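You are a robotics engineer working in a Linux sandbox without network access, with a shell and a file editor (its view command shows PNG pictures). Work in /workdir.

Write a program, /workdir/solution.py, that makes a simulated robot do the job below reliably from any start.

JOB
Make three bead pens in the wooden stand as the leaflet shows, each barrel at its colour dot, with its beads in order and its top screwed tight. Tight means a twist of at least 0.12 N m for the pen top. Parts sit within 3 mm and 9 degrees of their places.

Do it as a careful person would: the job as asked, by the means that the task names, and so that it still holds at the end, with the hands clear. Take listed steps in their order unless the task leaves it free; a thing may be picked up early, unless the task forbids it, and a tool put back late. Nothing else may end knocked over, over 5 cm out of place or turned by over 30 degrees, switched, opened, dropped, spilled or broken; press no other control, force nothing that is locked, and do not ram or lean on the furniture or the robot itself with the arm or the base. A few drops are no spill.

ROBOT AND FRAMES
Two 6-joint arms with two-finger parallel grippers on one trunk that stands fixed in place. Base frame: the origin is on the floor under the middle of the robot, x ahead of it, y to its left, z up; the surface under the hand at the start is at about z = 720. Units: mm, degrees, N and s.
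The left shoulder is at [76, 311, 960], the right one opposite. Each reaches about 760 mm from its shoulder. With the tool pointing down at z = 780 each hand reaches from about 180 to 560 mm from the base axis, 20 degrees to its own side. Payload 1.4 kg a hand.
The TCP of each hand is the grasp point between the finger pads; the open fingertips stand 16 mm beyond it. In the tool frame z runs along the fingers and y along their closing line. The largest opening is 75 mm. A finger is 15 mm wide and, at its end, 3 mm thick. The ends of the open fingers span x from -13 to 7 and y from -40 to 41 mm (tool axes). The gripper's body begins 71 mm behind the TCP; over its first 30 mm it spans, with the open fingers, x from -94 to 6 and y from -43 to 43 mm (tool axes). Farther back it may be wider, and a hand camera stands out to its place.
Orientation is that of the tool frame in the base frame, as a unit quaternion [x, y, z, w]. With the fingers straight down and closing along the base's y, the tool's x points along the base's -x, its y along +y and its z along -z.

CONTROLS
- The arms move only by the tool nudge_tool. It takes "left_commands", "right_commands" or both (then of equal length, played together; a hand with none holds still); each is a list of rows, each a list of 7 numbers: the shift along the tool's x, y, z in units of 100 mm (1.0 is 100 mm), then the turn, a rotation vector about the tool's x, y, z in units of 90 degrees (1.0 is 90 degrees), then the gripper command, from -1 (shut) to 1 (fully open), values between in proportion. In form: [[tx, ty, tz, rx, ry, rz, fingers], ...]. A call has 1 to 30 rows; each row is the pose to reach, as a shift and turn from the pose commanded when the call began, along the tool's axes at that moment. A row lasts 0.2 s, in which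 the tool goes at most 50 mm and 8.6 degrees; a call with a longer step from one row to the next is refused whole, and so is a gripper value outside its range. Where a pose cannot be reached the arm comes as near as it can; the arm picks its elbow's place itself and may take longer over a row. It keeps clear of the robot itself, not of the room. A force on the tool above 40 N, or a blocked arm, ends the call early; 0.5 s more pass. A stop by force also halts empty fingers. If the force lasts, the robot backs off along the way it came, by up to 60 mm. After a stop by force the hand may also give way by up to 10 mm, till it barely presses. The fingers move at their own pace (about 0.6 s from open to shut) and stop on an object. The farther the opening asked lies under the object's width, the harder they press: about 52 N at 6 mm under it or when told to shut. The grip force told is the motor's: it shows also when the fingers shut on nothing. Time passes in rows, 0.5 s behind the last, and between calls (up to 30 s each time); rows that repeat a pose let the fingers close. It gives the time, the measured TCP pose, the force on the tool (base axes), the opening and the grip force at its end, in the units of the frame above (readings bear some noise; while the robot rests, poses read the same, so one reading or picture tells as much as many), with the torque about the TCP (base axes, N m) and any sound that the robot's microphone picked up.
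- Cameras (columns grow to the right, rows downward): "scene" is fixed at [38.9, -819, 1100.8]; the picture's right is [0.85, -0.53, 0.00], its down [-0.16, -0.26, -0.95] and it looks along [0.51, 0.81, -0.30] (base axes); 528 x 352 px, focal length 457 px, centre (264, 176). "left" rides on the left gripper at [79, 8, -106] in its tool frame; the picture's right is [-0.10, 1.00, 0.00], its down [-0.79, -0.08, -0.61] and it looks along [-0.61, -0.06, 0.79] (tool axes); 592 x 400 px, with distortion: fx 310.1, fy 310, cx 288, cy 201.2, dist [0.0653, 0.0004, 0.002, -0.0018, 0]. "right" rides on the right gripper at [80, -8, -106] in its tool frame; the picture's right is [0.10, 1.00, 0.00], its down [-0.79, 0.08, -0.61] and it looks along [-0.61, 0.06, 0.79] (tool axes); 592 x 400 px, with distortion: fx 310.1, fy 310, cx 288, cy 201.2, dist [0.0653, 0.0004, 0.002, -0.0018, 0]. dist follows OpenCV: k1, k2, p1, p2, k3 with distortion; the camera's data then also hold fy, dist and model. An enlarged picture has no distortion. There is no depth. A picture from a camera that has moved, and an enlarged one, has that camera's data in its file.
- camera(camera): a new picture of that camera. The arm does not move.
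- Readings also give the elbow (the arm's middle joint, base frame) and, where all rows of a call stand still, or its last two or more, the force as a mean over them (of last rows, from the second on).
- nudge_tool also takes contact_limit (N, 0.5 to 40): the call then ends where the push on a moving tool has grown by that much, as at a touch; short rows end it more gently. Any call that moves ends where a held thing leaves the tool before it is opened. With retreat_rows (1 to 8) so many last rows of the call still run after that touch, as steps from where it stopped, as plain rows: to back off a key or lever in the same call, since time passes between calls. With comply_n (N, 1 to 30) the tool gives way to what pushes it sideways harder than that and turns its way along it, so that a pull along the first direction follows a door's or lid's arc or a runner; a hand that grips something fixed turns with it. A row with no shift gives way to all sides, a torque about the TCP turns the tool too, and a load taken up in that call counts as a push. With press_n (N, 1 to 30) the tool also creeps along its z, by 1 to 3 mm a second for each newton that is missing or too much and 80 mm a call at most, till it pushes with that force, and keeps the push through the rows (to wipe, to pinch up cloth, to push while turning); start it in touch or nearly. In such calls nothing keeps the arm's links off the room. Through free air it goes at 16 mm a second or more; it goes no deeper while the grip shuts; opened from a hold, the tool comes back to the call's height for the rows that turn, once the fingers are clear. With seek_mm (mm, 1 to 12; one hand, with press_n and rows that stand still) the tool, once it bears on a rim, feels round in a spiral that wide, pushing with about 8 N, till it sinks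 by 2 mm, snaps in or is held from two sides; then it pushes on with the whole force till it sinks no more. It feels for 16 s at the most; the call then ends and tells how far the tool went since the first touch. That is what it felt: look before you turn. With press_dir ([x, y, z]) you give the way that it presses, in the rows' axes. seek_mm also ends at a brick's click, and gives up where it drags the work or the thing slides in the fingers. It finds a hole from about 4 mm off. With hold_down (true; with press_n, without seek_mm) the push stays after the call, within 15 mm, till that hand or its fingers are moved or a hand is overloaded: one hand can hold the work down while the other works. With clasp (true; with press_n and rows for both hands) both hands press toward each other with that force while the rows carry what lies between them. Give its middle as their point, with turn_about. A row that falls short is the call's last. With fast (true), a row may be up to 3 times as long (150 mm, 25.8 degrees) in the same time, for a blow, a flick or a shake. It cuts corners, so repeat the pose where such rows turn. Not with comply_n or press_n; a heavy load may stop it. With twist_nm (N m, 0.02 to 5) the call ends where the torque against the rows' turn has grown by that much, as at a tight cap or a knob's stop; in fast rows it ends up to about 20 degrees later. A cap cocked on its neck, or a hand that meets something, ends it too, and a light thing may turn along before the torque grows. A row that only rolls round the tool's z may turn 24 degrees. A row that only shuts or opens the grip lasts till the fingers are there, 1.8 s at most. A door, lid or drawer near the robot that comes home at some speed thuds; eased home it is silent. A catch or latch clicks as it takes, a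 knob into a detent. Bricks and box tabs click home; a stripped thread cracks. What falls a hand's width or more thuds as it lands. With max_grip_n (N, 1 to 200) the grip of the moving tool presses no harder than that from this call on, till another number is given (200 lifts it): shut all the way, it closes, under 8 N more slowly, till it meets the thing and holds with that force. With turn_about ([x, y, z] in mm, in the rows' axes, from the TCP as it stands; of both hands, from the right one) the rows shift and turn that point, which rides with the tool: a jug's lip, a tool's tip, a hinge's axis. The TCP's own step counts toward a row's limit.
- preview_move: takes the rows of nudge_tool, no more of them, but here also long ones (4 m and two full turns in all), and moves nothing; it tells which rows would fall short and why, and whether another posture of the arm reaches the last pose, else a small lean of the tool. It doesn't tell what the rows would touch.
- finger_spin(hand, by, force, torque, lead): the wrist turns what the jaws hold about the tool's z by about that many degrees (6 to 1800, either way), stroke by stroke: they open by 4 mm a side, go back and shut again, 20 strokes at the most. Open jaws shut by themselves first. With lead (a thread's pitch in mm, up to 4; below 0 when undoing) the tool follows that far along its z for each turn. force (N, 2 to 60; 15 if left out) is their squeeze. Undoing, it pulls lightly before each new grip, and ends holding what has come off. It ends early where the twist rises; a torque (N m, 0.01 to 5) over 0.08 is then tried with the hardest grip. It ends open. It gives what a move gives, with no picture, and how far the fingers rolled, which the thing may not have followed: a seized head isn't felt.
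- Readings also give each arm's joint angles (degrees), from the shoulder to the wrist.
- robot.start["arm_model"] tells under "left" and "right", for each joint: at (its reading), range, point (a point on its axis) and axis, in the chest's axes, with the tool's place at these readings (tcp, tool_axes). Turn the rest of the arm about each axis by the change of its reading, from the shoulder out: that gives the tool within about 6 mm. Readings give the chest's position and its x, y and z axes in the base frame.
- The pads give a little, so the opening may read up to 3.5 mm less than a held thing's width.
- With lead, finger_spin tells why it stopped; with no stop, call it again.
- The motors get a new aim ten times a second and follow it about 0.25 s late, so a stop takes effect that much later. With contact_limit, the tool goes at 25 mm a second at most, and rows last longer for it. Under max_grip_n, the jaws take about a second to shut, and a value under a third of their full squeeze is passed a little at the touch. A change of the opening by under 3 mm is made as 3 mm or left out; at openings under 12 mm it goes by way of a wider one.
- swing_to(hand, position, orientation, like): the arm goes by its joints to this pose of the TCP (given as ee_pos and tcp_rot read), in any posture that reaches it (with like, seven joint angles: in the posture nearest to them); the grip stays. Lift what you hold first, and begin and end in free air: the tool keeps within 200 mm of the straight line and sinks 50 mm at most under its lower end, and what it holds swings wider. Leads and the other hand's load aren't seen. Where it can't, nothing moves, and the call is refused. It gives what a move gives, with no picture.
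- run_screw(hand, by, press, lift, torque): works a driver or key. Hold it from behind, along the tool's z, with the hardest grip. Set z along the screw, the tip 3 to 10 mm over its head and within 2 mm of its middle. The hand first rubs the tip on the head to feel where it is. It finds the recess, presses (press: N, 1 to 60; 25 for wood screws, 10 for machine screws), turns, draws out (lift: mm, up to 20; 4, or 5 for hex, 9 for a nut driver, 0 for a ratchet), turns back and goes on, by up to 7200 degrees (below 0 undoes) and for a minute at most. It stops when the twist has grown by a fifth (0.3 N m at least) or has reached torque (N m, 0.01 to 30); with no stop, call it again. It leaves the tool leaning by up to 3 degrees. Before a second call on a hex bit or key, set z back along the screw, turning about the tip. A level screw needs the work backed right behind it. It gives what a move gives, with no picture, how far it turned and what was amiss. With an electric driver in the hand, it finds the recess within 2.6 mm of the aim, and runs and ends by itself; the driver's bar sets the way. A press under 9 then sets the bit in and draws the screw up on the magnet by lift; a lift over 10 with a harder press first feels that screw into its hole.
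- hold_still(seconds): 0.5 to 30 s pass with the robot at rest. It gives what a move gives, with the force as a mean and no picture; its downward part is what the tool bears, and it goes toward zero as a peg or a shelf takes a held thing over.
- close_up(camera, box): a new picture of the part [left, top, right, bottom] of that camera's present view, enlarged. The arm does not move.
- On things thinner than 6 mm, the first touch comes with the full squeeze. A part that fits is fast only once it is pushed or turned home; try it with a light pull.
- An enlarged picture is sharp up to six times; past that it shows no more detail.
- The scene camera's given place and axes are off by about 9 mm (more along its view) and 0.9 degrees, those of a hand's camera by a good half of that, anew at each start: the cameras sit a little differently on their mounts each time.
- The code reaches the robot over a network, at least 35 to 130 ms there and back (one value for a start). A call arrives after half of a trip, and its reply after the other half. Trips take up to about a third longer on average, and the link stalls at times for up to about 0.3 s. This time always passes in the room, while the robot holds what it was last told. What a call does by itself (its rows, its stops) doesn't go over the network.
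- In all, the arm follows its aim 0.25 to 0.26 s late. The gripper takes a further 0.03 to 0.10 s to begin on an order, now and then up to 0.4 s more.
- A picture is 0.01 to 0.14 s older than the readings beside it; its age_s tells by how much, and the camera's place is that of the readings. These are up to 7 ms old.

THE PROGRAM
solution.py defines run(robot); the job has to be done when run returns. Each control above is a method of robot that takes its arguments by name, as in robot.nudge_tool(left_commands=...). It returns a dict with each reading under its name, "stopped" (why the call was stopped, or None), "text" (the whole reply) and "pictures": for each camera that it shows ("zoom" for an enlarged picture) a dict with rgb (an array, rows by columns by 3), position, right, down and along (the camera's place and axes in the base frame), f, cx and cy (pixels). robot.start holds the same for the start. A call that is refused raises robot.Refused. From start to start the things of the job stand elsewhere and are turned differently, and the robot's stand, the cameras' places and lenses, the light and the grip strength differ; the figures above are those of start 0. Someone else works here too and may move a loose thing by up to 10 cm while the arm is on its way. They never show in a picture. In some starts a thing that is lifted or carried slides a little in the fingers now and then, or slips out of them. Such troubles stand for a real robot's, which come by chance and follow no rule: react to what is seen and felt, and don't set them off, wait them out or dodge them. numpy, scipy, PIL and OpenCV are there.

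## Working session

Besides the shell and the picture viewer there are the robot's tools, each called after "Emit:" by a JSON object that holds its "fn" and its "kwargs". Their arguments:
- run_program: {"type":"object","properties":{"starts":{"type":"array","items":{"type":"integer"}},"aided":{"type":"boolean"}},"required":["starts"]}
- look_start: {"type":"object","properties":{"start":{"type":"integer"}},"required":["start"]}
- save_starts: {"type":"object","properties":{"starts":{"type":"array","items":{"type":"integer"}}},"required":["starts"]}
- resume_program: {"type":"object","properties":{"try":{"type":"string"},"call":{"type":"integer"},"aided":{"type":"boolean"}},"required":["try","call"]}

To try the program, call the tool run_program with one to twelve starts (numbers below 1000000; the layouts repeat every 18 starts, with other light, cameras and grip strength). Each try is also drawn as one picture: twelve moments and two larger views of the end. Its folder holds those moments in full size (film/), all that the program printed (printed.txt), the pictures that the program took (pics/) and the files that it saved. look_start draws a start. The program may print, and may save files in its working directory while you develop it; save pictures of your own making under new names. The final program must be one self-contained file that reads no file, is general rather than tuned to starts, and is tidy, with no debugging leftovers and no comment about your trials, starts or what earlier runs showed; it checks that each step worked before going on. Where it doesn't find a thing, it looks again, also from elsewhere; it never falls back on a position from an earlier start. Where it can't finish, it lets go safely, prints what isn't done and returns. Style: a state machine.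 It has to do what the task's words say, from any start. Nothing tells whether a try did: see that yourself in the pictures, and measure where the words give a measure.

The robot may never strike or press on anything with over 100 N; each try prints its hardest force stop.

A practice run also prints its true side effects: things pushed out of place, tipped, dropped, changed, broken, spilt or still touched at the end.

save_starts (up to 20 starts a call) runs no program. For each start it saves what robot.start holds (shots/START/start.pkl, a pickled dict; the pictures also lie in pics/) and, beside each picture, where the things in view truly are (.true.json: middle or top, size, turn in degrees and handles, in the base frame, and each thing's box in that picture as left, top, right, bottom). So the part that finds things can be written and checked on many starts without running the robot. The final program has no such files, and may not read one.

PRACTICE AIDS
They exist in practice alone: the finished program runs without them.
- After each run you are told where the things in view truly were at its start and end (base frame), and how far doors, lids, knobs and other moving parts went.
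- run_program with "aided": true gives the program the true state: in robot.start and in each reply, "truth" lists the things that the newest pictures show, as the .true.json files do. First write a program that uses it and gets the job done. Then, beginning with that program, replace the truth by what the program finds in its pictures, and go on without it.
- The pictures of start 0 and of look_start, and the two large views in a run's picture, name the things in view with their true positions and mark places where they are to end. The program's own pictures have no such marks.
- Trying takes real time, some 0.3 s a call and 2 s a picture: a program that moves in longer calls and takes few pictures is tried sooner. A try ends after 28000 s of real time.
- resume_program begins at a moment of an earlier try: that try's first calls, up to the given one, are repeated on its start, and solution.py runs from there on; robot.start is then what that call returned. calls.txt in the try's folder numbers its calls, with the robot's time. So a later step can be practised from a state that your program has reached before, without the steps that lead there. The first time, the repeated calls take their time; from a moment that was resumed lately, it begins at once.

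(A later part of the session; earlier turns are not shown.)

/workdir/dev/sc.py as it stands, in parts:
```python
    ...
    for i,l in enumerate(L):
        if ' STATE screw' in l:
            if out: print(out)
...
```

```bash
cd /workdir; for s in 159 143 162 164 140; do echo "== $s"; sed -n '/STATE screw/,$p' runs/046_start$s/dbg.txt | grep "STATE screw\|stance\|merit\|CUT\|TROUBLE\|TIGHT\|centre" | sed 's/np.float64//g; s/STATE screw //' | cut -c1-125; done
```

```text
== 159
1260 teal None 1732.00
1262 merit [13.6 14.4 14.5 16.1 16.9 16.9 17.1 19.6 19.8 20.7 24.1 30.8 48.1 74.2]
1262 stance right 30.00 40.00 -10.00 -70.00
1291   centre [-2.2  0.2  0.4] [(-0.0), (0.0), (0.0), (-0.0)]
1335 CUT first -10.00 [  6.6 -28.4   8.1] [  6.6 -28.4   8.1] [ 27.1  41.1  77.   28.1 103.3  13. ]
1339 CUT first -18.00 [  3.2 -24.    8.7] [  3.2 -24.    8.7] [25.9 41.1 77.1 26.5 96.7  5.9]
1343 CUT first -26.00 [  1.  -19.3   8.3] [  1.  -19.3   8.3] [24.8 41.5 76.5 26.2 90.6 -0.9]
1347 CUT first -34.00 [  0.4 -13.6   6.3] [  0.4 -13.6   6.3] [23.7 42.2 74.7 27.5 83.8 -7.7]
1391 CUT first -42.00 [-0.3 -7.7  3.3] [-0.3 -7.7  3.3] [ 22.9  42.2  74.7  27.   77.7 -15.4]
1439 CUT first -50.00 [ 0.2  7.9 -5.2] [ 0.2  7.9 -5.2] [ 22.9  44.   69.7  31.   71.8 -21.4]
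1443 TROUBLE the left hand has no room to turn
1460 teal None 1966.70
1461 merit [13.6 14.4 14.5 16.1 16.9 16.9 17.1 19.6 19.8 20.7 24.1 30.8 48.1 74.2]
1461 stance left -30.00 50.00 80.00 50.00
1488   centre [ 2.3  5.6 -4.3] [(-0.5), (-1.2), (-0.5), (1.2), (1.1), (0.1)]
1502 CUT last 50.00
1510 CUT last 58.00
1512 TROUBLE the right hand has no room to turn
1529 teal None 2073.10
1530 merit [13.6 14.4 14.5 16.1 16.9 16.9 17.1 19.6 19.8 20.7 24.1 30.8 48.1 74.2]
1530 stance right 20.00 35.00 -10.00 -70.00
1557   centre [-3.1 -1.7  0.3] [(0.0), (-0.5), (0.0), (0.4)]
1587 CUT first -10.00 [ -3.7 -17.2   0.9] [ -3.7 -17.2   0.9] [ 27.2  46.   65.8  36.5 101.2  14.6]
1591 CUT first -18.00 [ -1.4 -31.    5.7] [ -1.4 -31.    5.7] [25.4 45.1 67.8 36.1 97.5  6.4]
1595 CUT first -26.00 [ -4.7 -18.7   2. ] [ -4.7 -18.7   2. ] [25.  44.9 67.9 34.1 91.4 -0.2]
1599 CUT first -34.00 [ -3.6 -18.2   2.1] [ -3.6 -18.2   2.1] [24.1 45.1 67.5 34.8 86.5 -7.4]
1603 CUT first -42.00 [ -3.3 -16.    2.2] [ -3.3 -16.    2.2] [ 23.3  45.9  66.   36.4  81.6 -14.6]
1635 TROUBLE the left hand has no room to turn
1652 teal None 2233.80
1653 merit [13.6 14.4 14.5 16.1 16.9 16.9 17.1 19.6 19.8 20.7 24.1 30.8 48.1 74.2]
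1653 stance right 40.00 40.00 10.00 -80.00
1676   centre [ 4.7  1.4 -0.4] [(0.1), (-0.5), (0.1), (0.4)]
1694 CUT first 10.00 [ 14.9 -30.3   8.1] [ 14.9 -30.3   8.1] [ 29.7  46.9  66.1  40.7 116.3  31.7]
1698 CUT first 2.00 [ 11.  -26.4   8.4] [ 11.  -26.4   8.4] [ 28.7  44.9  70.   35.  110.7  23.7]
1702 CUT first -6.00 [  7.6 -22.2   8.2] [  7.6 -22.2   8.2] [ 27.7  44.1  71.7  31.7 105.1  16.5]
1706 CUT first -14.00 [  4.4 -17.7   9. ] [  4.4 -17.7   9. ] [26.6 43.6 72.9 29.1 99.2  9.4]
1772 CUT first -22.00 [ 1.4 -7.   3.7] [ 1.4 -7.   3.7] [25.4 42.1 75.6 24.5 90.9  1.4]
1832 CUT twist -80.00 1147.47 0.18
1836 CUT twist -72.00 1188.74 0.19
1844 CUT twist -64.00 1255.19 0.20
1848 CUT twist -56.00 1280.45 0.19
1852 CUT twist -48.00 1298.07 0.18
1854 TROUBLE the left hand has no room to turn
1871 teal None 2558.00
1872 merit [13.6 14.4 14.5 16.1 16.9 16.9 17.1 19.6 19.8 20.7 24.1 30.8 48.1 74.2]
1872 stance right 30.00 40.00 -10.00 -70.00
1896   centre [ 4.3  2.3 -1.8] [(0.1), (-0.5), (0.0), (0.6)]
1906 CUT first -10.00 [  0.6 -16.4   2.5] [  0.6 -16.4   2.5] [ 26.9  42.5  74.7  26.6 101.5  13.7]
1910 CUT first -18.00 [  0.1 -17.1   4.4] [  0.1 -17.1   4.4] [25.6 42.2 75.5 25.4 95.8  6.4]
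1914 CUT first -26.00 [  0.5 -14.2   4.7] [  0.5 -14.2   4.7] [24.4 42.2 75.5 25.3 89.4 -0.8]
1954 CUT first -34.00 [ 2.  -7.9  3.9] [ 2.  -7.9  3.9] [23.4 42.4 75.2 25.4 82.3 -8.8]
1968 TIGHT teal 1432.05 0.22 0.07
1979 purple None 2708.90
1980 merit [  4.6   6.    7.6  10.3  11.1  12.2  12.5  13.5  14.2  14.7  15.2  17.1  17.5  19.5  20.4  22.5  43.   49.6  84.7
1980 stance right 90.00 50.00 -20.00 -70.00
2005   centre [-1.6 -4.3  0.9] [(-0.1), (-0.8), (-0.2), (0.0), (0.3), (0.7)]
2201 TIGHT purple 1575.57 0.20 0.09
== 143
 817 pink None 1200.20
 819 merit [ 1.2  1.2  1.3  1.3  1.3  3.1  5.   5.   5.1  5.5  5.9 10.1 10.6 10.7 10.8 12.8 14.7 14.7 14.8 33.8]
 819 stance right 0.00 5.00 40.00 -40.00
 843   centre [ 2.7 -0.9  0.7] [(0.2), (0.3), (0.0), (-0.8), (-0.8), (0.5)]
 961 TIGHT pink 1640.89 0.25 0.03
 972 teal None 1483.00
 973 merit [ 2.5  2.5  5.5  6.2  6.2  6.7  7.4  8.   8.3 10.  10.6 12.  13.7 15.4 17.7]
 973 stance right -20.00 10.00 20.00 -60.00
 999   centre [-3.6  3.5  0.7] [(-0.1), (0.8), (-0.1), (-0.9), (-0.8), (0.1)]
1007 CUT first 3.47 [-1.9  3.5 -4.2] [-1.8  2.6 -4.2] [30.9 47.5 56.6 66.  96.2 36. ]
1013 CUT first 8.48 [-1.8  2.7 -4.2] [-2.9  3.7 -4.2] [30.9 47.5 56.6 66.1 96.8 39.4]
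1023 TROUBLE the left hand has no room to turn
1040 teal None 1584.90
1041 merit [ 2.5  2.5  5.5  6.2  6.2  6.7  7.4  8.   8.3 10.  10.6 12.  13.7 15.4 17.7]
1041 stance right -10.00 10.00 30.00 -50.00
1065   centre [-3.8  1.5  0.7] [(0.0), (0.2), (-0.2), (-0.8), (-0.4), (0.6)]
1183 TIGHT teal 1520.59 0.21 0.04
1194 purple None 1861.30
1195 merit [ 2.2  2.3  2.8  3.3  3.9  4.8  5.2  5.6  5.8  6.1  6.8  7.   8.   8.1  8.5  9.3  9.3  9.6 10.5 11.6 12.1 15.6]
1195 stance right 100.00 40.00 -10.00 -100.00
1220   centre [ 2.8 -2.5  0.1] [(0.3), (-1.0), (0.0), (-0.1), (0.0), (1.2)]
1238 CUT last -100.00
1350 TIGHT purple 1650.87 0.21 0.04
== 162
 878 pink None 1279.80
 880 merit [ 4.4  4.9  5.4  5.6  6.5  8.2  9.9 10.1 10.6 10.8 10.9 11.2 11.8 12.6 13.  13.9 15.4 17.5 18.5 22.7 30. ]
 880 stance left -100.00 40.00 90.00 0.00
 901   centre [ 0.8  0.  -1.3] [(-0.4), (0.2), (-0.4), (0.3), (0.6), (-0.5)]
1039 TIGHT pink 1935.77 0.22 0.06
1050 teal None 1593.40
1051 merit [ 8.6  9.7  9.9 11.1 11.5 12.  12.2 12.2 13.5 14.2 14.6 15.  17.3 18.8 29.5]
1051 stance left -30.00 40.00 100.00 70.00
1078   centre [ 4.2  6.3 -4. ] [(0.3), (-0.1), (-0.1), (0.7), (-0.1), (-0.5)]
1420 TIGHT teal 1540.88 0.20 0.07
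1431 purple None 2041.50
1432 merit [  4.1   6.9   8.1   8.2   8.4   9.9  10.2  10.5  10.6  10.7  10.7  10.9  11.8  13.4  14.6  15.2  15.6  17.5  19.7
1432 stance left 10.00 10.00 50.00 -30.00
1456   centre [7.5 0.  1.3] [(0.1), (0.4), (0.2), (-0.5)]
1486 TROUBLE the right hand has no room to turn
1505 purple None 2167.10
1506 merit [  4.1   6.9   8.1   8.2   8.4   9.9  10.2  10.5  10.6  10.7  10.7  10.9  11.8  13.4  14.6  15.2  15.6  17.5  19.7
1506 stance left -30.00 25.00 100.00 50.00
1530   centre [ 7.2 -0.1 -3.2] [(-0.1), (0.5), (-0.3), (0.4), (0.3), (-0.8)]
1768 TIGHT purple 2270.73 0.21 0.05
== 164
1071 pink None 1637.00
1073 merit [ 1.8  2.   2.1  2.4  3.4  4.3  6.3  6.5  6.5  6.7  6.9  8.7  9.3 10.  10.1 11.8 12.  12.3 12.8 13.  13.7]
1073 stance left -80.00 40.00 120.00 30.00
1096   centre [-1.1 -4.8  0.5] [(0.0), (-0.6), (0.1), (1.1), (0.4), (-0.6)]
1226 TIGHT pink 1618.45 0.18 0.04
1237 teal None 1922.20
1238 merit [ 1.   1.1  1.1  1.1  1.1  1.6  3.3 13.5 13.8 14.2 14.2 14.2 14.2 14.3 17.2]
1238 stance left 10.00 5.00 50.00 -30.00
1265   centre [-4.8 -2.8  1.5] [(0.2), (-0.0), (0.3), (-0.1), (-0.4), (0.0)]
1395 TIGHT teal 1564.38 0.27 0.01
1406 purple None 2216.20
1407 merit [ 0.2  0.2  0.2  0.2  0.4  0.6  4.3  5.   5.3  8.1 12.3 15.  15.6 16.  16.6 19.3]
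1407 stance left -0.00 0.00 40.00 -50.00
1434   centre [-3.4 -2.6  1.1] [(0.4), (-0.5), (0.5), (0.6), (0.2), (-0.1)]
1610 TROUBLE the top of the purple pen does not get tight
1628 purple None 2616.80
1629 merit [ 0.2  0.2  0.2  0.2  0.4  0.6  4.3  5.   5.3  8.1 12.3 15.  15.6 16.  16.6 19.3]
1629 stance left -20.00 0.00 20.00 -70.00
1655   centre [-1.3 -1.1 -1.1] [(0.3), (-0.3), (0.3), (0.6), (0.2), (-0.2)]
1681 TIGHT purple 2541.73 0.19 0.01
== 140
 952 pink None 1426.30
 954 merit [ 2.   2.3  2.8  3.3  3.9  5.8  6.6  6.7  7.   7.4  7.7  8.2  8.6  9.1  9.1  9.8 10.6 10.8 11.  11.8 15.3]
 954 stance left -100.00 40.00 100.00 10.00
 979   centre [ 0.6  4.1 -2.9] [(0.4), (-0.6), (0.3), (0.9), (-0.1), (-0.2)]
1077 TIGHT pink 1618.65 0.18 0.06
1088 teal None 1687.50
1089 merit [ 3.9  5.3  5.8  5.9  6.6  7.3  7.6  8.2  8.8  9.1  9.3 11.4 12.9 16.2 18.2]
1089 stance left 10.00 10.00 50.00 -20.00
1116   centre [-1.5  1.8 -1.9] [(0.5), (0.0), (0.4), (0.0), (-0.7), (0.0)]
1471 TIGHT teal 1477.43 0.18 0.02
1483 purple None 2126.10
1484 merit [ 1.8  2.1  2.3  2.7  3.1  5.   5.6  5.7  5.8  6.3  7.3  7.7  7.7  9.  10.  11.2 13.  13.7 14.8 14.8 34.6]
1484 stance left -0.00 5.00 40.00 -40.00
1510   centre [ 5.7  3.6 -2. ] [(0.3), (0.2), (0.1), (-0.1), (-0.5), (-0.0)]
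1692 TIGHT purple 1609.32 0.24 0.01
```

```bash
cd /workdir; cat src/20_view.py; grep -n "def fit_outline" -A75 src/30_find.py; grep -n "def arc_near" -A40 src/30_find.py; sed -n 1,58p src/70_work.py; cat dev/data.py
```

```text
# ---------------------------------------------------------------- pictures

class View:
    """A picture of a hand camera, placed in the room by that arm's present calibration."""

    def __init__(self, arm, q, picture):
        self.arm, self.q = arm, q
        self.rgb = np.asarray(picture["rgb"])
        self.f = picture["f"]
        self.centre = np.array([picture["cx"], picture["cy"]]) - 0.5
        self.size = np.array(self.rgb.shape[1::-1])
        self.place()

    def place(self):
        self.at, self.axes = self.arm.camera_pose(self.q)

    def project(self, points):
        local = (points - self.at) @ self.axes
        return self.centre + self.f * local[..., :2] / np.maximum(local[..., 2:], 1.0)

    def ray(self, pixels):
        flat = (np.asarray(pixels, float) - self.centre) / self.f
        return unit(np.concatenate([flat, np.ones_like(flat[..., :1])], -1) @ self.axes.T)

    def on_level(self, pixels, z):
        ray = self.ray(pixels)
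        return self.at + ray * ((z - self.at[2]) / np.minimum(ray[..., 2:], -1e-3))

    def planes(self, pixel):
        """The upright and the sloping plane through a pixel's ray, each as its normal and a point."""
        ray = self.ray(pixel)
        right = unit(np.cross(ray, UP))
        return [(right, self.at), (np.cross(right, ray), self.at)]

    def scale(self, point):
        """Pixels per mm at a point."""
        return self.f / np.maximum((point - self.at) @ self.axes[:, 2], 1.0)

    def shows(self, points, margin=0.0):
        """Whether points lie in the picture, with a margin in mm."""
        pixels, border = self.project(points), margin * self.scale(points)[..., None]
        return np.all((pixels >= border) & (pixels <= self.size - 1 - border), axis=-1)

    def warp(self, corner, across, down, shape):
        """The picture on a flat grid of the room, in units of the mat's colour."""
        lens = np.array([[self.f, 0, self.centre[0]], [0, self.f, self.centre[1]], [0, 0, 1]])
        grid = lens @ self.axes.T @ np.c_[across, down, corner - self.at]
        middle = corner + across * shape[0] / 2 + down * shape[1] / 2
        shrink = self.scale(middle) * np.linalg.norm(across)
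        rgb = self.rgb.astype(np.float32)
        if shrink > 1.3:
            rgb = cv2.GaussianBlur(rgb, (0, 0), 0.4 * shrink)
        flat = cv2.warpPerspective(rgb, grid, tuple(int(n) for n in shape),
                                   flags=cv2.INTER_LINEAR | cv2.WARP_INVERSE_MAP, borderMode=cv2.BORDER_REPLICATE)
        return flat / np.float32(self.arm.white)


class Plan:
    """A view laid onto a level plane of the room."""

    def __init__(self, view, z, detail, bounds=BENCH):
        self.view, self.detail = view, detail
        corners = view.on_level(np.array([[0, 0], [1, 0], [0, 1], [1, 1]]) * (view.size - 1), z)[:, :2]
        low, high = np.clip(corners.min(0), *bounds), np.clip(corners.max(0), *bounds)
        self.corner = np.r_[low, z]
        shape = np.maximum((high - low) * detail, 8)
        self.image = view.warp(self.corner, np.array([1, 0, 0]) / detail, np.array([0, 1, 0]) / detail, shape)

    def points(self, columns, rows):
        return self.corner + np.stack([columns, rows, np.zeros_like(rows)], -1) / self.detail

    def peaks(self, score, least, apart, margin):
        """The places of the score's peaks, the highest first."""
        size = 2 * int(apart * self.detail) + 1
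        rows, columns = np.nonzero((score > least) & (score >= cv2.dilate(score, np.ones((size, size)))))
        order = np.argsort(-score[rows, columns])
        points = self.points(columns[order], rows[order])
        return points[self.view.shows(points, margin)]


class Patch:
    """The part of a view round a point, seen square on, upright and at a fixed scale.

    Places in it are given in mm to the right of and above that point.
    """

    def __init__(self, view, point, half=(20.0, 20.0), detail=4.0):
        self.view, self.point, self.detail = view, point, detail
        self.distance = np.linalg.norm(point - view.at)
        self.along = (point - view.at) / self.distance
        self.right = unit(np.cross(self.along, UP))
        self.up = np.cross(self.right, self.along)
        self.middle = np.rint(np.array(half) * detail)
        self.image = view.warp(self.room(self.middle * [-1, 1] / detail), self.right / detail,
                               -self.up / detail, 2 * self.middle + 1)

    def room(self, places):
        return self.point + places[..., :1] * self.right + places[..., 1:] * self.up

    def flat(self, points):
        out = points - self.view.at
        return np.stack([out @ self.right, out @ self.up], -1) * (self.distance / (out @ self.along))[..., None]

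    def pixel(self, places):
        return self.view.project(self.room(places))

    def sample(self, places, image=None):
        image = self.image if image is None else image
        grid = np.float32(self.middle + places * [1, -1] * self.detail).reshape(1, -1, 2)
        values = cv2.remap(image, grid, None, cv2.INTER_LINEAR, borderMode=cv2.BORDER_REPLICATE)
        return values.reshape(places.shape[:-1] + image.shape[2:])

    def blurred(self, mm):
        return cv2.GaussianBlur(self.image, (0, 0), mm * self.detail)

    def shifted(self, image, places, reach):
        """For each place the square of the image round it."""
        span = int(reach * self.detail)
        padded = np.pad(image, [(span, span)] * 2 + [(0, 0)] * (image.ndim - 2), mode="edge")
        at = np.clip(np.rint(self.middle + places * [1, -1] * self.detail), 0, 2 * self.middle).astype(int)
        return np.array([padded[row:row + 2 * span + 1, column:column + 2 * span + 1] for column, row in at])

    def summit(self, score):
        """The shift at which a square of scores is highest, and that score."""
        at, best = summit(score)
        return (at - len(score) // 2) * [1, -1] / self.detail, best

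    @cached_property
    def slopes(self):
        """The structure tensor of the colours (right-right, right-up, up-up)."""
        down, across = np.gradient(self.blurred(1 / self.detail) * self.detail, axis=(0, 1))
        return np.stack([(across * across).mean(-1), -(across * down).mean(-1), (down * down).mean(-1)], -1)

    def outside(self, places):
        """An image that is 0 within a polygon and 1 outside it."""
        mask = np.ones(self.image.shape[:2], np.float32)
        return cv2.fillPoly(mask, [np.int32(np.rint(self.middle + places * [1, -1] * self.detail))], 0)

    def edges(self, places, normals, reach, faint=0.04):
        """For each place and each shift, how clear an edge with that place's normal shows there."""
        xx, xy, yy = np.moveaxis(self.shifted(self.slopes, places, reach), -1, 0)
        nx, ny = np.float32(normals).T[:, :, None, None]
        square = nx * nx * xx + 2 * nx * ny * xy + ny * ny * yy
        strength = np.sqrt(xx + yy)
        return np.clip(3 * square / (xx + yy + 1e-9) - 2, 0, 1) * strength / (strength + faint)

    def match(self, places, normals, reach):
        """The shift at which an outline lies best on the edges, and the share of it that does."""
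        return self.summit(self.edges(places, normals, reach).mean(0))


def summit(score):
    """Column and row of the highest score, between the pixels, and that score."""
    row, column = np.unravel_index(score.argmax(), score.shape)
    near = np.pad(score, 1, mode="reflect")[row:row + 3, column:column + 3]
    fine = [(a - c) / min(2 * (a - 2 * b + c), -1e-9) for a, b, c in (near[1], near[:, 1])]
    return np.array([column, row]) + fine, score[row, column]


def moved(planes, shift):
    return [(normal, at + shift) for normal, at in planes]


def meeting(planes, guess, leeway=(8.0, 8.0, 8.0)):
    """The point that lies best on the planes, and near the guess where they leave it free."""
    normals = np.array([normal for normal, _ in planes])
    misses = np.array([normal @ (at - guess) for normal, at in planes])
    return guess + np.linalg.solve(normals.T @ normals + np.diag((0.3 / np.array(leeway)) ** 2), normals.T @ misses)


def rim(places, count=56):
    """Evenly spaced points on the convex outline of places, and their outward normals."""
    hull = cv2.convexHull(np.float32(places))[:, 0].astype(float)
    hull = np.vstack([hull, hull[:1]])
    run = np.r_[0, np.cumsum(np.linalg.norm(np.diff(hull, axis=0), axis=1))]

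    def walk(lead):
        stops = (np.arange(count) + lead) % count * run[-1] / count
        return np.c_[np.interp(stops, run, hull[:, 0]), np.interp(stops, run, hull[:, 1])]

    return walk(0), unit(walk(0.4) - walk(-0.4)) @ np.array([[0, -1], [1, 0]])


def beyond(outline, places):
    """How far places lie outside a convex outline."""
    points, normals = outline
    return ((places[:, None] - points) * normals).sum(-1).max(1)
72:def fit_outline(patch, centre, shape, reach, axis=UP):
73-    """The shift, the score and the facing at which a part's outline fits best."""
74-    facings = np.arange(0, 60, 10) if shape is FACETED and abs(axis[2]) > 0.9 else [heading(axis)]
75-    return max((patch.match(*rim(patch.flat(centre + shape.hull(facing) @ frame(axis).T)), reach) + (facing,)
76-                for facing in facings), key=lambda fit: fit[1])
77-
78-
79-def fit_pair(patch, hulls, reach):
80-    """The shift and the score at which the common outline of two things fits best."""
81-    rims = [np.array(rim(patch.flat(hull))) for hull in hulls]
82-    bare = [own[:, beyond(other, own[0]) > 0] for own, other in zip(rims, rims[::-1])]
83-    return patch.match(*np.hstack(bare), reach)
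84-
85-
86-def body_colour(patch, place, radius):
87-    return np.median(patch.sample(place + np.vstack([circle(k * radius)[:, :2] for k in (0.4, 0.6, 0.8)])), 0)
88-
89-
90-def upright_bead(view, mouth):
91-    """The bead whose hole shows near mouth, or None."""
92-    patch = Patch(view, mouth, (20, 22))
93-    place, depth = hole_in(patch, mouth, BORE, 1.5)
94-    if depth < 0.5:
95-        return None
96-    pixel, best = patch.pixel(place), None
97-    colour = body_colour(patch, place + patch.flat(mouth - 5 * UP), 6.5)
98-    for kind, (shape, reference) in KINDS.items():
99-        gap = colour_gap(colour, reference)
100-        if gap < 0.45 and shape is not CAP:
101-            anchor = view.on_level(pixel, MAT_Z + shape.height / 2 + shape.mouth)
102-            score = fit_outline(patch, anchor - shape.mouth * UP, shape, 0.75)[1] - 0.35 * gap
103-            if best is None or score > best.score:
104-                best = Seen(kind, view, pixel, anchor, score, UP)
105-    return best if best and best.score > 0.3 and view.shows(best.anchor - 4 * UP, 6) else None
106-
107-
108-def upright_beads(view):
109-    beads = (upright_bead(view, mouth) for mouth in dark_spots(view, MAT_Z + 12, BORE, 0.25)[:25])
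110-    return [bead for bead in beads if bead]
111-
112-
113-def part_near(view, kind, centre, reach):
114-    """A part of this kind that lies any way up, by its outline and its colour; or None."""
115-    shape, alike = KINDS[kind][0], BALLS if kind in BALLS else [kind]
116-    patch = Patch(view, centre, (14 + reach, 15 + reach))
117-    if kind in BALLS:
118-        shift, score = patch.match(*rim(circle(7.8)[:, :2]), reach)
119-    else:
120-        shift, score, _ = fit_outline(patch, centre, shape, reach)
121-    if score < 0.25 or likest(body_colour(patch, shift, 0.4 * shape.width), alike, 0.4) != kind:
122-        return None
123-    if shape is CAP:
124-        light = patch.sample(shift + np.vstack([circle(r)[:, :2] for r in (1.5, 3, 4.5)])).mean(-1)
125-        if light.std() < 0.12 * light.mean():
126-            return None
127-        fits = [fit_outline(patch, centre, CAP, reach, lying)[:2] for lying in level(np.arange(0, 180, 15))]
128-        shift, score = max(fits + [(shift, score)], key=lambda fit: fit[1])
129-    if score < 0.33 or not view.shows(patch.room(shift), 8):
130-        return None
131-    return Seen(kind, view, patch.pixel(shift), view.on_level(patch.pixel(shift), centre[2]), score)
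132-
133-
134-def is_grey(kind):
135-    return np.ptp(KINDS[kind][1]) < 0.2
136-
137-
138-def likely_places(view, kind):
139-    """Where a view shows a blob of a kind's colour or, for the grey kinds, any lump."""
140-    if is_grey(kind):
141-        return lumps(view)
142-    plan = Plan(view, MAT_Z + 7, 1.0)
143-    like = likeness(plan.image, KINDS[kind][1])
144-    return plan.peaks(cv2.GaussianBlur(like, (0, 0), 3) - cv2.GaussianBlur(like, (0, 0), 12), 0.25, 8, 6)
145-
146-
147-def resting_axis(sightings, shape):
316:def arc_near(patch, centre, shape, axis, cover, weight):
317-    """The shift and score of as much of a part's outline as is not covered; a 2 x 2 weight counts against shifts."""
318-    reach, fits, bare = 6, [], patch.outside(cover)
319-    steps = np.linspace(-reach, reach, 2 * int(reach * patch.detail) + 1)
320-    shifts = np.stack(np.meshgrid(steps, -steps), -1)
321-    unlikely = 0.1 * (shifts @ weight * shifts).sum(-1)
322-    for facing in np.arange(0, 60, 10) if shape is FACETED else [0]:
323-        places, normals = rim(patch.flat(centre + shape.hull(facing) @ frame(axis).T))
324-        shows = patch.shifted(bare, places, reach)
325-        clear = ((patch.edges(places, normals, reach, 0.02) - 0.25) * shows).sum(0)
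326-        fits.append(patch.summit(clear / np.sqrt(shows.sum(0) + 4) - unlikely))
327-    return max(fits, key=lambda fit: fit[1])

# ---------------------------------------------------------------- the steps of the work

@dataclass
class Held:
    """A part in a hand, with its middle (a barrel: its foot) and its axis in the tool's frame."""
    arm: Arm
    part: Part
    grip: Grip
    centre: np.ndarray
    axis: np.ndarray
    width: float
    tries: int = 0

    def __post_init__(self):
        self.taken_at = self.centre

    @property
    def shifted(self):
        return np.linalg.norm(self.centre - self.taken_at) > 3.5

    @property
    def bore(self):
        """Where the bore of a bead or top begins."""
        return self.centre - self.part.shape.height / 2 * self.axis

    @property
    def skin(self):
        """Points that span a bead or top and the ends of the fingers on it."""
        return np.vstack([self.centre + self.part.shape.hull() @ frame(self.axis).T, *finger_ends(self.width)])

    @property
    def load(self):
        """Balls (x, y, z, radius) that fill the part."""
        if not self.part.barrel:
            return [np.r_[self.centre, 9]]
        return [np.r_[self.centre + length * self.axis, 5] for length in range(5, 140, 10)]

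    @property
    def lost(self):
        return self.arm.width < self.width - 4

    @property
    def upright_tilt(self):
        """The tool's tilt at which the part stands upright."""
        return np.degrees(np.arctan2(-self.axis[0], -self.axis[2]))

    def lowest(self, tilt):
        """The point under the part's middle that is level with whatever reaches lowest at a tilt."""
        up = attitude(0, tilt)[2]
        return self.centre + up * ((self.skin - self.centre) @ up).min()


@dataclass
class Sight:
    """A rod's tip as the watching hand sees it, and by how much that hand sees the other off its readings."""
    tip: np.ndarray
    offset: np.ndarray
import sys,pickle,glob,json,os
import numpy as np
from PIL import Image
sys.path.insert(0,'/workdir')
def build(extra=()):
    src=''.join(open(f).read() for f in sorted(glob.glob('/workdir/src/[0-8]*.py'))+list(extra))
    open('/tmp/S_%d.py'%os.getpid(),'w').write(src)
    import importlib.util
    sp=importlib.util.spec_from_file_location('S','/tmp/S_%d.py'%os.getpid()); m=importlib.util.module_from_spec(sp); sys.modules['S']=m; sp.loader.exec_module(m)
    return m
class Fake:
    class Refused(Exception): pass
    def __init__(s,start): s.start=start
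def truth(n):
    out={}
    for f in glob.glob('/workdir/shots/%d/pics/*.true.json'%(n%18)):
        for t in json.load(open(f))['things']:
            out[(t['name'],tuple(t['centre']))]=t
    return list(out.values())
def load(S,folder,own=False):
    L=pickle.load(open(folder+'/log.pkl','rb'))
    for pic in L['start']['pictures'].values():
        if pic['rgb'] is None: pic['rgb']=np.zeros((400,592,3),np.uint8)
    robot=Fake(L['start'])
    arms={h:S.Arm(robot,h) for h in ('left','right')}
    files=sorted(glob.glob(folder+'/pics/*_zoom.png'),key=lambda f:int(os.path.basename(f).split('_')[0]))
    views=[]
    for f,v in zip(files[-len(L['views']):],L['views']):
        pic=dict(v['pic'],rgb=np.array(Image.open(f).convert('RGB')))
        if own: arms[v['side']].errors=v['errors']; arms[v['side']].white=v['white']
        w=S.View(arms[v['side']],v['q'],pic); w.tag=v['tag']; w.file=f; w.width=v['width']; w.meta=v
        views.append(w)
    return L,arms,views
def calibrated(S,n):
    L,arms,views=load(S,'/workdir/runs/011_start%d'%n)
    for h in arms: arms[h].white=S.mat_colour([v for v in views if v.arm.side==h and v.tag=='wide'])
    seen=[]; tips=[]
    for v in views:
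        if v.tag=='tips': tips+=[S.fingertip(v,s,v.width) for s in (-1,1)]
        else: seen+=S.sockets(v)+(S.upright_beads(v))
    for gate in (1000,8):
        cal=S.Calibration(list(arms.values()))
        for s in tips:
            if s: cal.add(s,None,0.1)
        marks=[]
        for s in seen:
            if gate>100 and s.kind in('white','gold'): continue
            s.view.place(); s.anchor=s.view.on_level(s.pixel,s.anchor[2])
            near=[m for k,m in marks if k==s.kind and np.linalg.norm(m.at-s.anchor)<gate]
            if not near: marks.append((s.kind,S.Mark(s.anchor,0.3))); near=[marks[-1][1]]
            cal.add(s,near[0],0.4 if s.view.tag=='tile' else 0.6)
        cal.solve(12)
    for v in views: v.place()
    return arms,views,marks,cal
```

```bash
cd /workdir; ls; ls src dev | head -150; wc -l src/*.py solution.py; nproc
```

```text
__pycache__
b.sh
dev
mont.py
pics
runs
shots
solution.py
src
start0
dev:
an1.py
an2.py
arm0.py
bh.py
bk.py
bk2.py
bk3.py
bk4.py
cal.pkl
calls.py
ck.py
d1.py
d2.py
d3.py
data.py
devlib.py
dp.py
e1.py
e2.py
e3.py
e4.py
e41.py
e42.py
e5.py
e6.py
ed.py
ev.py
ev2.py
fd.py
fe.py
ff.py
fg.py
fh.py
fin.py
final_A.py
g1.py
g2.py
gp.py
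gp2.py
hm.py
hm2.py
hooks.py
jl.py
jq.py
kin.py
ld.py
ld2.py
lib0.py
lint.py
ms.py
notes.py
nr.py
ow.py
p1.py
pairs.py
pf.py
pics.py
pp.py
r1.py
r2.py
r3.py
r4.py
s1.py
s2.py
s3.py
s4.py
s5.py
sc.py
sheet.py
sil.py
sil2.py
sil3.py
sil4.py
sil5.py
sn.py
src_042
src_045
st1.py
st2.py
st3.py
st4.py
strip.py
stu.py
t1.py
t2.py
t3.py
t4.py
t5.py
t_barrel.py
t_barrel0.py
t_bead.py
t_motion.py
t_pen.py
t_screw.py
t_survey.py
t_survey2.py
th.py
truth.py
v1.py
v2.py
v3.py
where.py

src:
00_head.py
05_things.py
10_arm.py
20_view.py
30_find.py
40_calibrate.py
50_room.py
55_grips.py
60_survey.py
70_work.py
80_job.py
    80 src/00_head.py
   133 src/05_things.py
   416 src/10_arm.py
   188 src/20_view.py
   327 src/30_find.py
    79 src/40_calibrate.py
   251 src/50_room.py
   229 src/55_grips.py
   309 src/60_survey.py
   549 src/70_work.py
   209 src/80_job.py
  2705 solution.py
  5475 total
2
```

```bash
cd /workdir; cat src/55_grips.py; cat src/05_things.py
```

```text
# ---------------------------------------------------------------- choosing how to hold things

# The cost of putting a part down once more on its way.
DETOUR = 25.0


@dataclass
class Grip:
    """A way to take a part: the tool's pose on it, and the tilt and heading at which it is let go."""
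    arm: Arm
    p: np.ndarray
    yaw: float
    tilt: float
    cost: float
    last_tilt: float = 0.0
    last_yaw: float = 0.0
    direct: bool = True

    @property
    def rot(self):
        return attitude(self.yaw, self.tilt)


def jaws_for(shape):
    return shape.width + 10


def pinch_points(rise, tilts):
    """For each tilt the point between the pads, rise above their lowest corner, that is safest to aim at."""
    sin, cos = np.sin(np.radians(tilts)), np.cos(np.radians(tilts))
    inset = np.minimum(1.5 + (rise - 1.5 * (sin + cos)) / (2 * np.maximum(sin, 0.01)), 5.2)
    depth = (rise - (inset - TIP_WIDTH * (sin < 0)) * sin) / cos
    return HEEL - np.stack([inset, 0 * inset, depth], -1)


def pinch_poses(room, part, yaws, tilts):
    """Where the TCP goes to pinch a part low down, and how deep in the pads the part then sits."""
    rot, shifts = attitude(yaws, tilts), np.array([0, -3, -6, 3, 6])[:, None]
    p = part.centre - (rot @ pinch_points(part.rest, tilts)[..., None])[..., 0] + shifts[..., None] * level(yaws)
    tips = p[..., None, :] + finger_points(jaws_for(part.shape))[:58] @ rot.swapaxes(-1, -2)
    p[..., 2] += np.maximum((np.where(room.off_mat(tips) < 2, MAT_Z, TABLE_Z) - tips[..., 2]).max(-1), 0)
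    inset, _, depth = np.moveaxis(HEEL - np.einsum("kni,nij->knj", part.centre - p, rot), -1, 0)
    depth = np.minimum.reduce([depth, inset, (TIP_WIDTH - inset + depth) / np.sqrt(2)])
    best = (np.minimum(depth, 4) - 0.2 * np.abs(shifts)).argmax(0), np.arange(len(yaws))
    return p[best], depth[best] + 2.5 * (part.shape is CAP and part.upright)


def grips(room, arm, part, tilts, yaws=None):
    """The ways in which an arm can take a part, with their costs."""
    azimuth = heading(part.centre - arm.chain.base)
    if yaws is None and part.shape is FACETED:
        yaws = (part.facing + 30 + np.add.outer(np.arange(0, 360, 60), [-7, 0, 7])).ravel()
    elif yaws is None:
        yaws = azimuth + np.arange(-110, 111, 10)
    yaws, tilts = (grid.ravel() for grid in np.meshgrid(yaws, tilts))
    (p, depth), rot = pinch_poses(room, part, yaws, tilts), attitude(yaws, tilts)
    q, cost = room.postures(arm, np.array([p, p + 45 * UP]), rot)
    cost = cost.mean(0) + (wrap(yaws - azimuth) / 50) ** 2 + np.where(depth > 1, np.maximum(3.2 - depth, 0) * 4, np.inf)
    cost += 10 * room.hidden(p + rot @ arm.mount_at, part.centre, [part])
    for old in room.tried:
        unlike = np.linalg.norm(np.c_[p - old.p, wrap(yaws - old.yaw), 1.5 * (tilts - old.tilt)], axis=1) / 25
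        cost += 12 * (old.arm is arm) * np.exp(-unlike ** 2)
    usable = np.flatnonzero(np.isfinite(cost))
    if len(usable) == 0:
        return []
    gaps = room.clearance(arm, q[:, usable], jaws_for(part.shape), [part], hands_gap=-np.inf).min(0)
    return [Grip(arm, p[k], yaws[k], tilts[k], cost[k] + max(6 - gap, 0) ** 2 / 3, tilts[k])
            for k, gap in zip(usable, gaps) if gap > 0]


def stretch(q):
    """A cost for postures in which the arm is too straight to be moved finely."""
    return (np.maximum(STRETCHED - q[..., 2], 0) / 12) ** 2


def threading_yaws(room, arm, pen, tilts):
    """For each tilt the best heading of an arm at a pen's rod, and its cost."""
    swings = np.arange(-40, 41, 10)
    yaws = heading(pen.tip - arm.chain.base) + swings
    rot = attitude(*np.meshgrid(yaws, tilts))
    p = pen.tip + np.array([35, -8])[:, None, None, None] * UP - rot @ [2, 0, 12]
    q, cost = room.postures(arm, p, rot)
    cost = cost.max(0) + stretch(q[1]) + ((swings + 10 * arm.sign) / 25) ** 2
    return {tilt: (yaws[row.argmin()], row.min()) for tilt, row in zip(tilts, cost)}


def best_grip(room, part, pen):
    """The best way to take an upright part and bring it to a pen with the same hand, or None."""
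    tilts, found = np.arange(0, 46, 5), []
    for arm in room.arms:
        at_rod = threading_yaws(room, arm, pen, tilts)
        for grip in grips(room, arm, part, tilts):
            grip.cost += at_rod[grip.tilt][1] + ((grip.tilt - 20) / 20) ** 2
            found.append(grip)
    return min((grip for grip in found if np.isfinite(grip.cost)), key=lambda grip: grip.cost, default=None)


def moving_grip(room, part):
    """The best way to take a part that is to be put down elsewhere and, if it can be, stood up; or None."""
    found, tilts = [], np.arange(-50, 51, 5)
    if part.axis[2] < -0.9:
        ways = [(None, 70.0)]
    elif part.upright:
        ways = [(None, 0.0)]
    else:
        ends = [part.axis] if part.shape is CAP else [part.axis, -part.axis]
        ways = [([heading(sense * end)], sense * np.degrees(np.arccos(end[2]))) for end in ends for sense in (1, -1)]
    for arm, (yaws, slope) in itertools.product(room.arms, ways + [(None, 360.0)] * (not part.upright)):
        for grip in grips(room, arm, part, tilts, yaws):
            grip.last_tilt, grip.direct = np.clip(grip.tilt + slope, -25, 50), False
            short = abs(grip.tilt + slope - grip.last_tilt) / (24 if part.shape is CAP else 16)
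            if short > 1:
                grip.last_tilt, grip.cost = max(grip.tilt, -5), grip.cost + 40
            else:
                grip.cost += 5 * short ** 2
            grip.cost += DETOUR + ((grip.tilt - 15) / 30) ** 2 + ((grip.last_tilt - 15) / 25) ** 2
            found.append(grip)
    return min(found, key=lambda grip: grip.cost, default=None)


def plan_grip(room, part, pen):
    """How to take a bead or top: straight to a pen if that goes well, or else to move it first; or None."""
    grip = part.upright and best_grip(room, part, pen)
    return grip if grip and grip.cost < DETOUR else moving_grip(room, part)


def free_spot(room, held, pen):
    """A place on the mat and a heading for putting a held part down, from where it can best go on to a pen."""
    arm, tilt, found = held.arm, held.grip.last_tilt, []
    spots = room.on_board([(x, y, MAT_Z) for x in range(-135, 96, 23) for y in range(-180, 391, 30)])
    spots = spots[room.gaps(spots + 7 * UP) > 24]
    swings = np.arange(-90, 91, 15)
    yaws = heading(spots - arm.chain.base)[:, None] + swings
    rot = attitude(yaws, tilt)
    p = spots[:, None] + UP - rot @ held.lowest(tilt)
    q, cost = room.postures(arm, np.array([p, p + 40 * UP]), rot)
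    farness = np.linalg.norm(spots - pen.socket.at, axis=1)[:, None] / 100
    cost = cost.sum(0) + stretch(q[0]) + farness + (swings / 60) ** 2
    while np.isfinite(cost).any() and len(found) < 20:
        row, column = at = np.unravel_index(cost.argmin(), cost.shape)
        own_cost, cost[at] = cost[at], np.inf
        if room.clearance(arm, q[0][at], 30, hands_gap=-np.inf) < 4.5:
            continue
        alike = np.linalg.norm(spots - spots[row], axis=1) < 70, np.abs(swings - swings[column]) < 35
        cost[np.outer(*alike)] = np.inf
        if room.way_to(arm, p[at] + 40 * UP, yaws[at], tilt, held.load, least=6.0) is None:
            continue
        axis = rot[at] @ held.axis
        stands = axis[2] > 0.85 or (axis[2] < -0.85 and held.part.shape is not CAP)
        grip = plan_grip(room, Part(held.part.kind, Mark(spots[row] + 7 * UP, 1), 0, UP if stands else axis), pen)
        found.append((own_cost + (grip.cost if grip else 200), spots[row], yaws[at]))
        if grip and grip.cost < 4:
            break
    if not found:
        raise Trouble("no place to put the %s part down" % held.part.kind)
    dbg('  spots', len(found), min(f[0] for f in found))
    return min(found, key=lambda choice: choice[0])[1:]


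def barrel_grip(room, barrel, pen):
    """The best way to take an upright barrel under its neck and bring it to its socket, or None."""
    found, tilts = [], np.arange(35, 61, 5)
    for arm in room.arms:
        ends = []
        for neck, rise in ((barrel.mark.at, 0), (pen.neck, 15)):
            p, swings = neck - (BARREL_GRIP - rise) * UP, np.arange(-40, 41, 10)
            yaws = heading(p - arm.chain.base) + swings
            q, cost = room.postures(arm, np.array([p, p + 45 * UP])[:, None, None], attitude(*np.meshgrid(yaws, tilts)))
            gaps = room.clearance(arm, q[0], 32, [barrel], hands_gap=-np.inf)
            ends.append((yaws, cost.sum(0) + stretch(q[0]) + np.maximum(14 - gaps, 0) + (swings / 25) ** 2))
        for row, tilt in enumerate(tilts):
            cost = sum(cost[row].min() for _, cost in ends) + abs(tilt - 48) / 10
            yaw, last_yaw = (yaws[cost[row].argmin()] for yaws, cost in ends)
            found.append(Grip(arm, barrel.mark.at - BARREL_GRIP * UP, yaw, tilt, cost, tilt, last_yaw))
    return min((grip for grip in found if np.isfinite(grip.cost)), key=lambda grip: grip.cost, default=None)


@dataclass
class Stance:
    """How one hand holds a barrel still while the other turns the top from one heading to another."""
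    holder: Arm
    yaw: float
    turner: Arm
    tilt: float
    first: float
    last: float

    @property
    def point(self):
        return pinch_points(TURN_RISE, self.tilt)


def standoff(pen, yaw):
    """The pose from which a hand with this heading goes round a pen's barrel."""
    return pen.waist + 6 * UP - 24 * level(yaw) - attitude(yaw, HOLD_TILT) @ HOLD_POINT, yaw, HOLD_TILT


def stances(room, pen):
    """For each way to hold a pen's barrel the best way to screw its top, the best first."""
    found = []
    for holder in room.arms:
        turner = room.other(holder)
        yaws = -holder.sign * np.arange(-30, 101, 10.0)
        rot = attitude(yaws, HOLD_TILT)
        q, cost = room.postures(holder, pen.waist - rot @ HOLD_POINT, rot)
        gaps = room.clearance(holder, q, 24, [pen], hands_gap=-np.inf)
        cost = cost + stretch(q) + np.where(gaps > 3, np.maximum(8 - gaps, 0), np.inf)
        sweep, tilts = np.arange(-130, 131, 10.0), np.arange(0, 61, 5.0)
        rot = attitude(*np.meshgrid(sweep, tilts))
        reach = (rot @ pinch_points(TURN_RISE, tilts)[:, None, :, None])[..., 0]
        turning, strain = room.postures(turner, pen.crown - reach, rot)
        strain += stretch(turning) + np.maximum(14 - room.clearance(turner, turning, 22, [pen], hands_gap=-np.inf), 0)
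        usable = strain < 12
        for k in np.flatnonzero(np.isfinite(cost)):
            if room.way_to(holder, *standoff(pen, yaws[k]), least=6.0) is None:
                continue
            gaps, own = np.full(strain.shape, -np.inf), []
            gaps[usable] = np.minimum(*(apart(model(holder, q[k], 10), model(turner, turning[usable], 22)).min(-1)
                                        for model in (body, true_body)))
            costs = strain + (np.maximum(12 - gaps, 0) / 3) ** 2 + cost[k] + tilts[:, None] / 30
            for count in range(4, 11):
                total = np.lib.stride_tricks.sliding_window_view(costs, count, 1).max(-1) - 4 * np.log((count - 1) / 9)
                row, column = np.unravel_index(total.argmin(), total.shape)
                own.append((total[row, column], tilts[row], sweep[column + count - 1], sweep[column]))
            total, *stroke = min(own)
            found.append((total, Stance(holder, yaws[k], turner, *stroke)))
    dbg('merit', np.array(sorted(m for m, _ in found)))
    return [stance for total, stance in sorted(found, key=lambda pair: pair[0]) if total < 30]

# ---------------------------------------------------------------- the things of the job

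TABLE_Z = 720.0
MAT_Z = 726.0
BENCH = np.array([[140.0, -640.0], [760.0, 640.0]])


@dataclass(frozen=True)
class Shape:
    """A part with its axis along z: the profile lists (radius, height above its middle)."""
    width: float
    height: float
    profile: tuple
    sides: int = 24

    def hull(self, facing=0.0):
        return np.vstack([circle(r, z, self.sides, facing + 180 / self.sides) for r, z in self.profile])

    @property
    def mouth(self):
        """How far from the middle the bore begins."""
        return self.height / 2 - 0.7


def mirrored(*profile):
    return tuple((r, side * z) for r, z in profile for side in (1, -1))


ROUND = Shape(16.0, 14.0, mirrored((8, 0), (7.7, 2.1), (6.9, 4.0), (5.6, 5.7), (3.9, 7)))
FACETED = Shape(16.0, 14.0, mirrored((9.1, 2.5), (5.2, 7)), 6)
FLAT = Shape(18.0, 8.0, mirrored((8.9, 2.0), (8.0, 2.9), (4.5, 4.1)))
CAP = Shape(12.0, 14.0, ((6.0, -7), (6.0, 4.5), (5.5, 5.8), (3.8, 6.6)), 12)
BORE = 1.9

# Shape and colour of each kind of loose part, and the colour of the light; colours are relative to the mat.
KINDS = {
    "white": (ROUND, (0.98, 1.02, 1.12)),
    "red": (ROUND, (0.80, 0.15, 0.17)),
    "blue": (ROUND, (0.20, 0.39, 0.89)),
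    "yellow": (ROUND, (0.98, 0.89, 0.22)),
    "green": (ROUND, (0.29, 0.66, 0.35)),
    "pink": (FACETED, (0.99, 0.62, 0.86)),
    "teal": (FACETED, (0.16, 0.60, 0.65)),
    "purple": (FACETED, (0.52, 0.29, 0.84)),
    "gold": (FLAT, (0.99, 0.90, 0.46)),
    "black": (FLAT, (0.21, 0.21, 0.24)),
    "top": (CAP, (0.85, 0.83, 0.86)),
}
LIGHT = np.float32([0.94, 0.98, 1.08])
BALLS = [kind for kind, (shape, _) in KINDS.items() if shape in (ROUND, FACETED)]
BARREL_HUES = {"pink": 18.0, "purple": 76.0, "teal": 180.0}

# What goes on each barrel, from the bottom up.
LEAFLET = {
    "pink": ("white", "pink", "gold", "red", "top"),
    "teal": ("blue", "gold", "white", "teal", "top"),
    "purple": ("purple", "yellow", "green", "black", "top"),
}

STAND_TOP_Z = 766.0
RACK_TOP_Z = 750.0
SOCKET_FLOOR_Z = 732.0
SOCKET_RADIUS = 5.25
SOCKET_PITCH = 70.0
DOT_FROM_SOCKET = np.array([-27.0, 0.0, -15.0])
BARREL_RADIUS = 5.0
BARREL_LENGTH = 84.0
ROD_RADIUS = 1.5
ROD_LENGTH = 56.0
COLLAR = 4.0
NIB = 14.0

# Corners of what is fixed round the stand: x and y from its middle, z from the floor.
MAT = np.array([[-160, -419, TABLE_Z - 50], [116, 419, MAT_Z]])
TABLE = np.array([[-208, -900, TABLE_Z - 50], [400, 900, TABLE_Z]])
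FIXTURES = np.array([
    [[-28, -106, MAT_Z], [28, 106, STAND_TOP_Z]],
    [[-35, -112, MAT_Z], [35, 112, MAT_Z + 10]],
    [[64, -347, MAT_Z], [96, -193, RACK_TOP_Z]],
    [[-90, 480, TABLE_Z], [170, 720, TABLE_Z + 110]],
    [[215, -900, TABLE_Z], [600, 900, TABLE_Z + 380]],
])
RACK = np.array([80.0, -270.0, MAT_Z])
PINS = np.array([(x, y, MAT_Z) for x in (-110, -50, 10) for y in (190, 245, 300)])

# The slab that the arms stand on, and how far from it the robot wants its readings to stay.
PLATE = np.array([[-194, -424, 809], [155, 424, 855]])
PLATE_MARGIN = 11.0
BEFORE_PLATE = 205.0

# Within this distance from an arm's base its shoulder alone cannot lower the hand.
UNDER_SHOULDER = 220.0

# A finger in the tool's frame: the rear corner of its tip, and (z, x of its front edge, thickness) up to its root.
FINGERTIP = np.array([6.0, 1.4, 16.0])
HEEL = FINGERTIP * [1, 0, 1]
TIP_WIDTH = 11.0
FINGER = ((16, -5, 3), (12, -9, 4), (7, -14, 5.5), (0, -21, 7), (-7, -28, 9.5), (-14, -35, 13), (-21, -42, 16.5),
          (-29, -51, 20), (-36, -61, 23), (-44, -78, 27), (-51, -92, 29), (-62, -92, 29))

# The corners of a finger's last stretch, with y from its pad: first those of its tip.
FINGER_END = np.array([(6, 0, 16), (-6.5, 0, 16), (6, 3.5, 16), (-4.5, 3.5, 16),
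                       (6, 0, -8), (-27.7, 0, -8), (6.5, 5.5, -8), (-27.5, 5.5, -8)])

# How far a held part may be from where it is thought to be, along its own camera's line of sight.
DEPTH_DOUBT = 2.5

# How far under its neck a barrel is carried.
BARREL_GRIP = 15.0

# Where between the pads a barrel is held still, and at which tilt and height.
HOLD_POINT = np.array([1.0, 0.0, 12.0])
HOLD_TILT = 71.0
HOLD_Z = 786.0

# How far below a top's middle the fingers reach when they turn it, and how wide they open to go back.
TURN_RISE = 5.0
TURN_OPENING = 21.0

# The twist that makes a top tight (N m), and by how much the last strokes together have to exceed it.
TIGHT = 0.12
EXCESS = 0.13

# How far a top sinks in a turn, and how far it is turned at least and at most.
THREAD_PITCH = 0.5
LEAST_TURN = 1350.0
MOST_TURN = 2400.0

# How long a stroke is at least, and at most once the grip may slip; and by how much it is cut where it is hindered.
LEAST_STROKE = 18.0
SHORT_STROKE = 45.0
STROKE_CUT = 8.0
```

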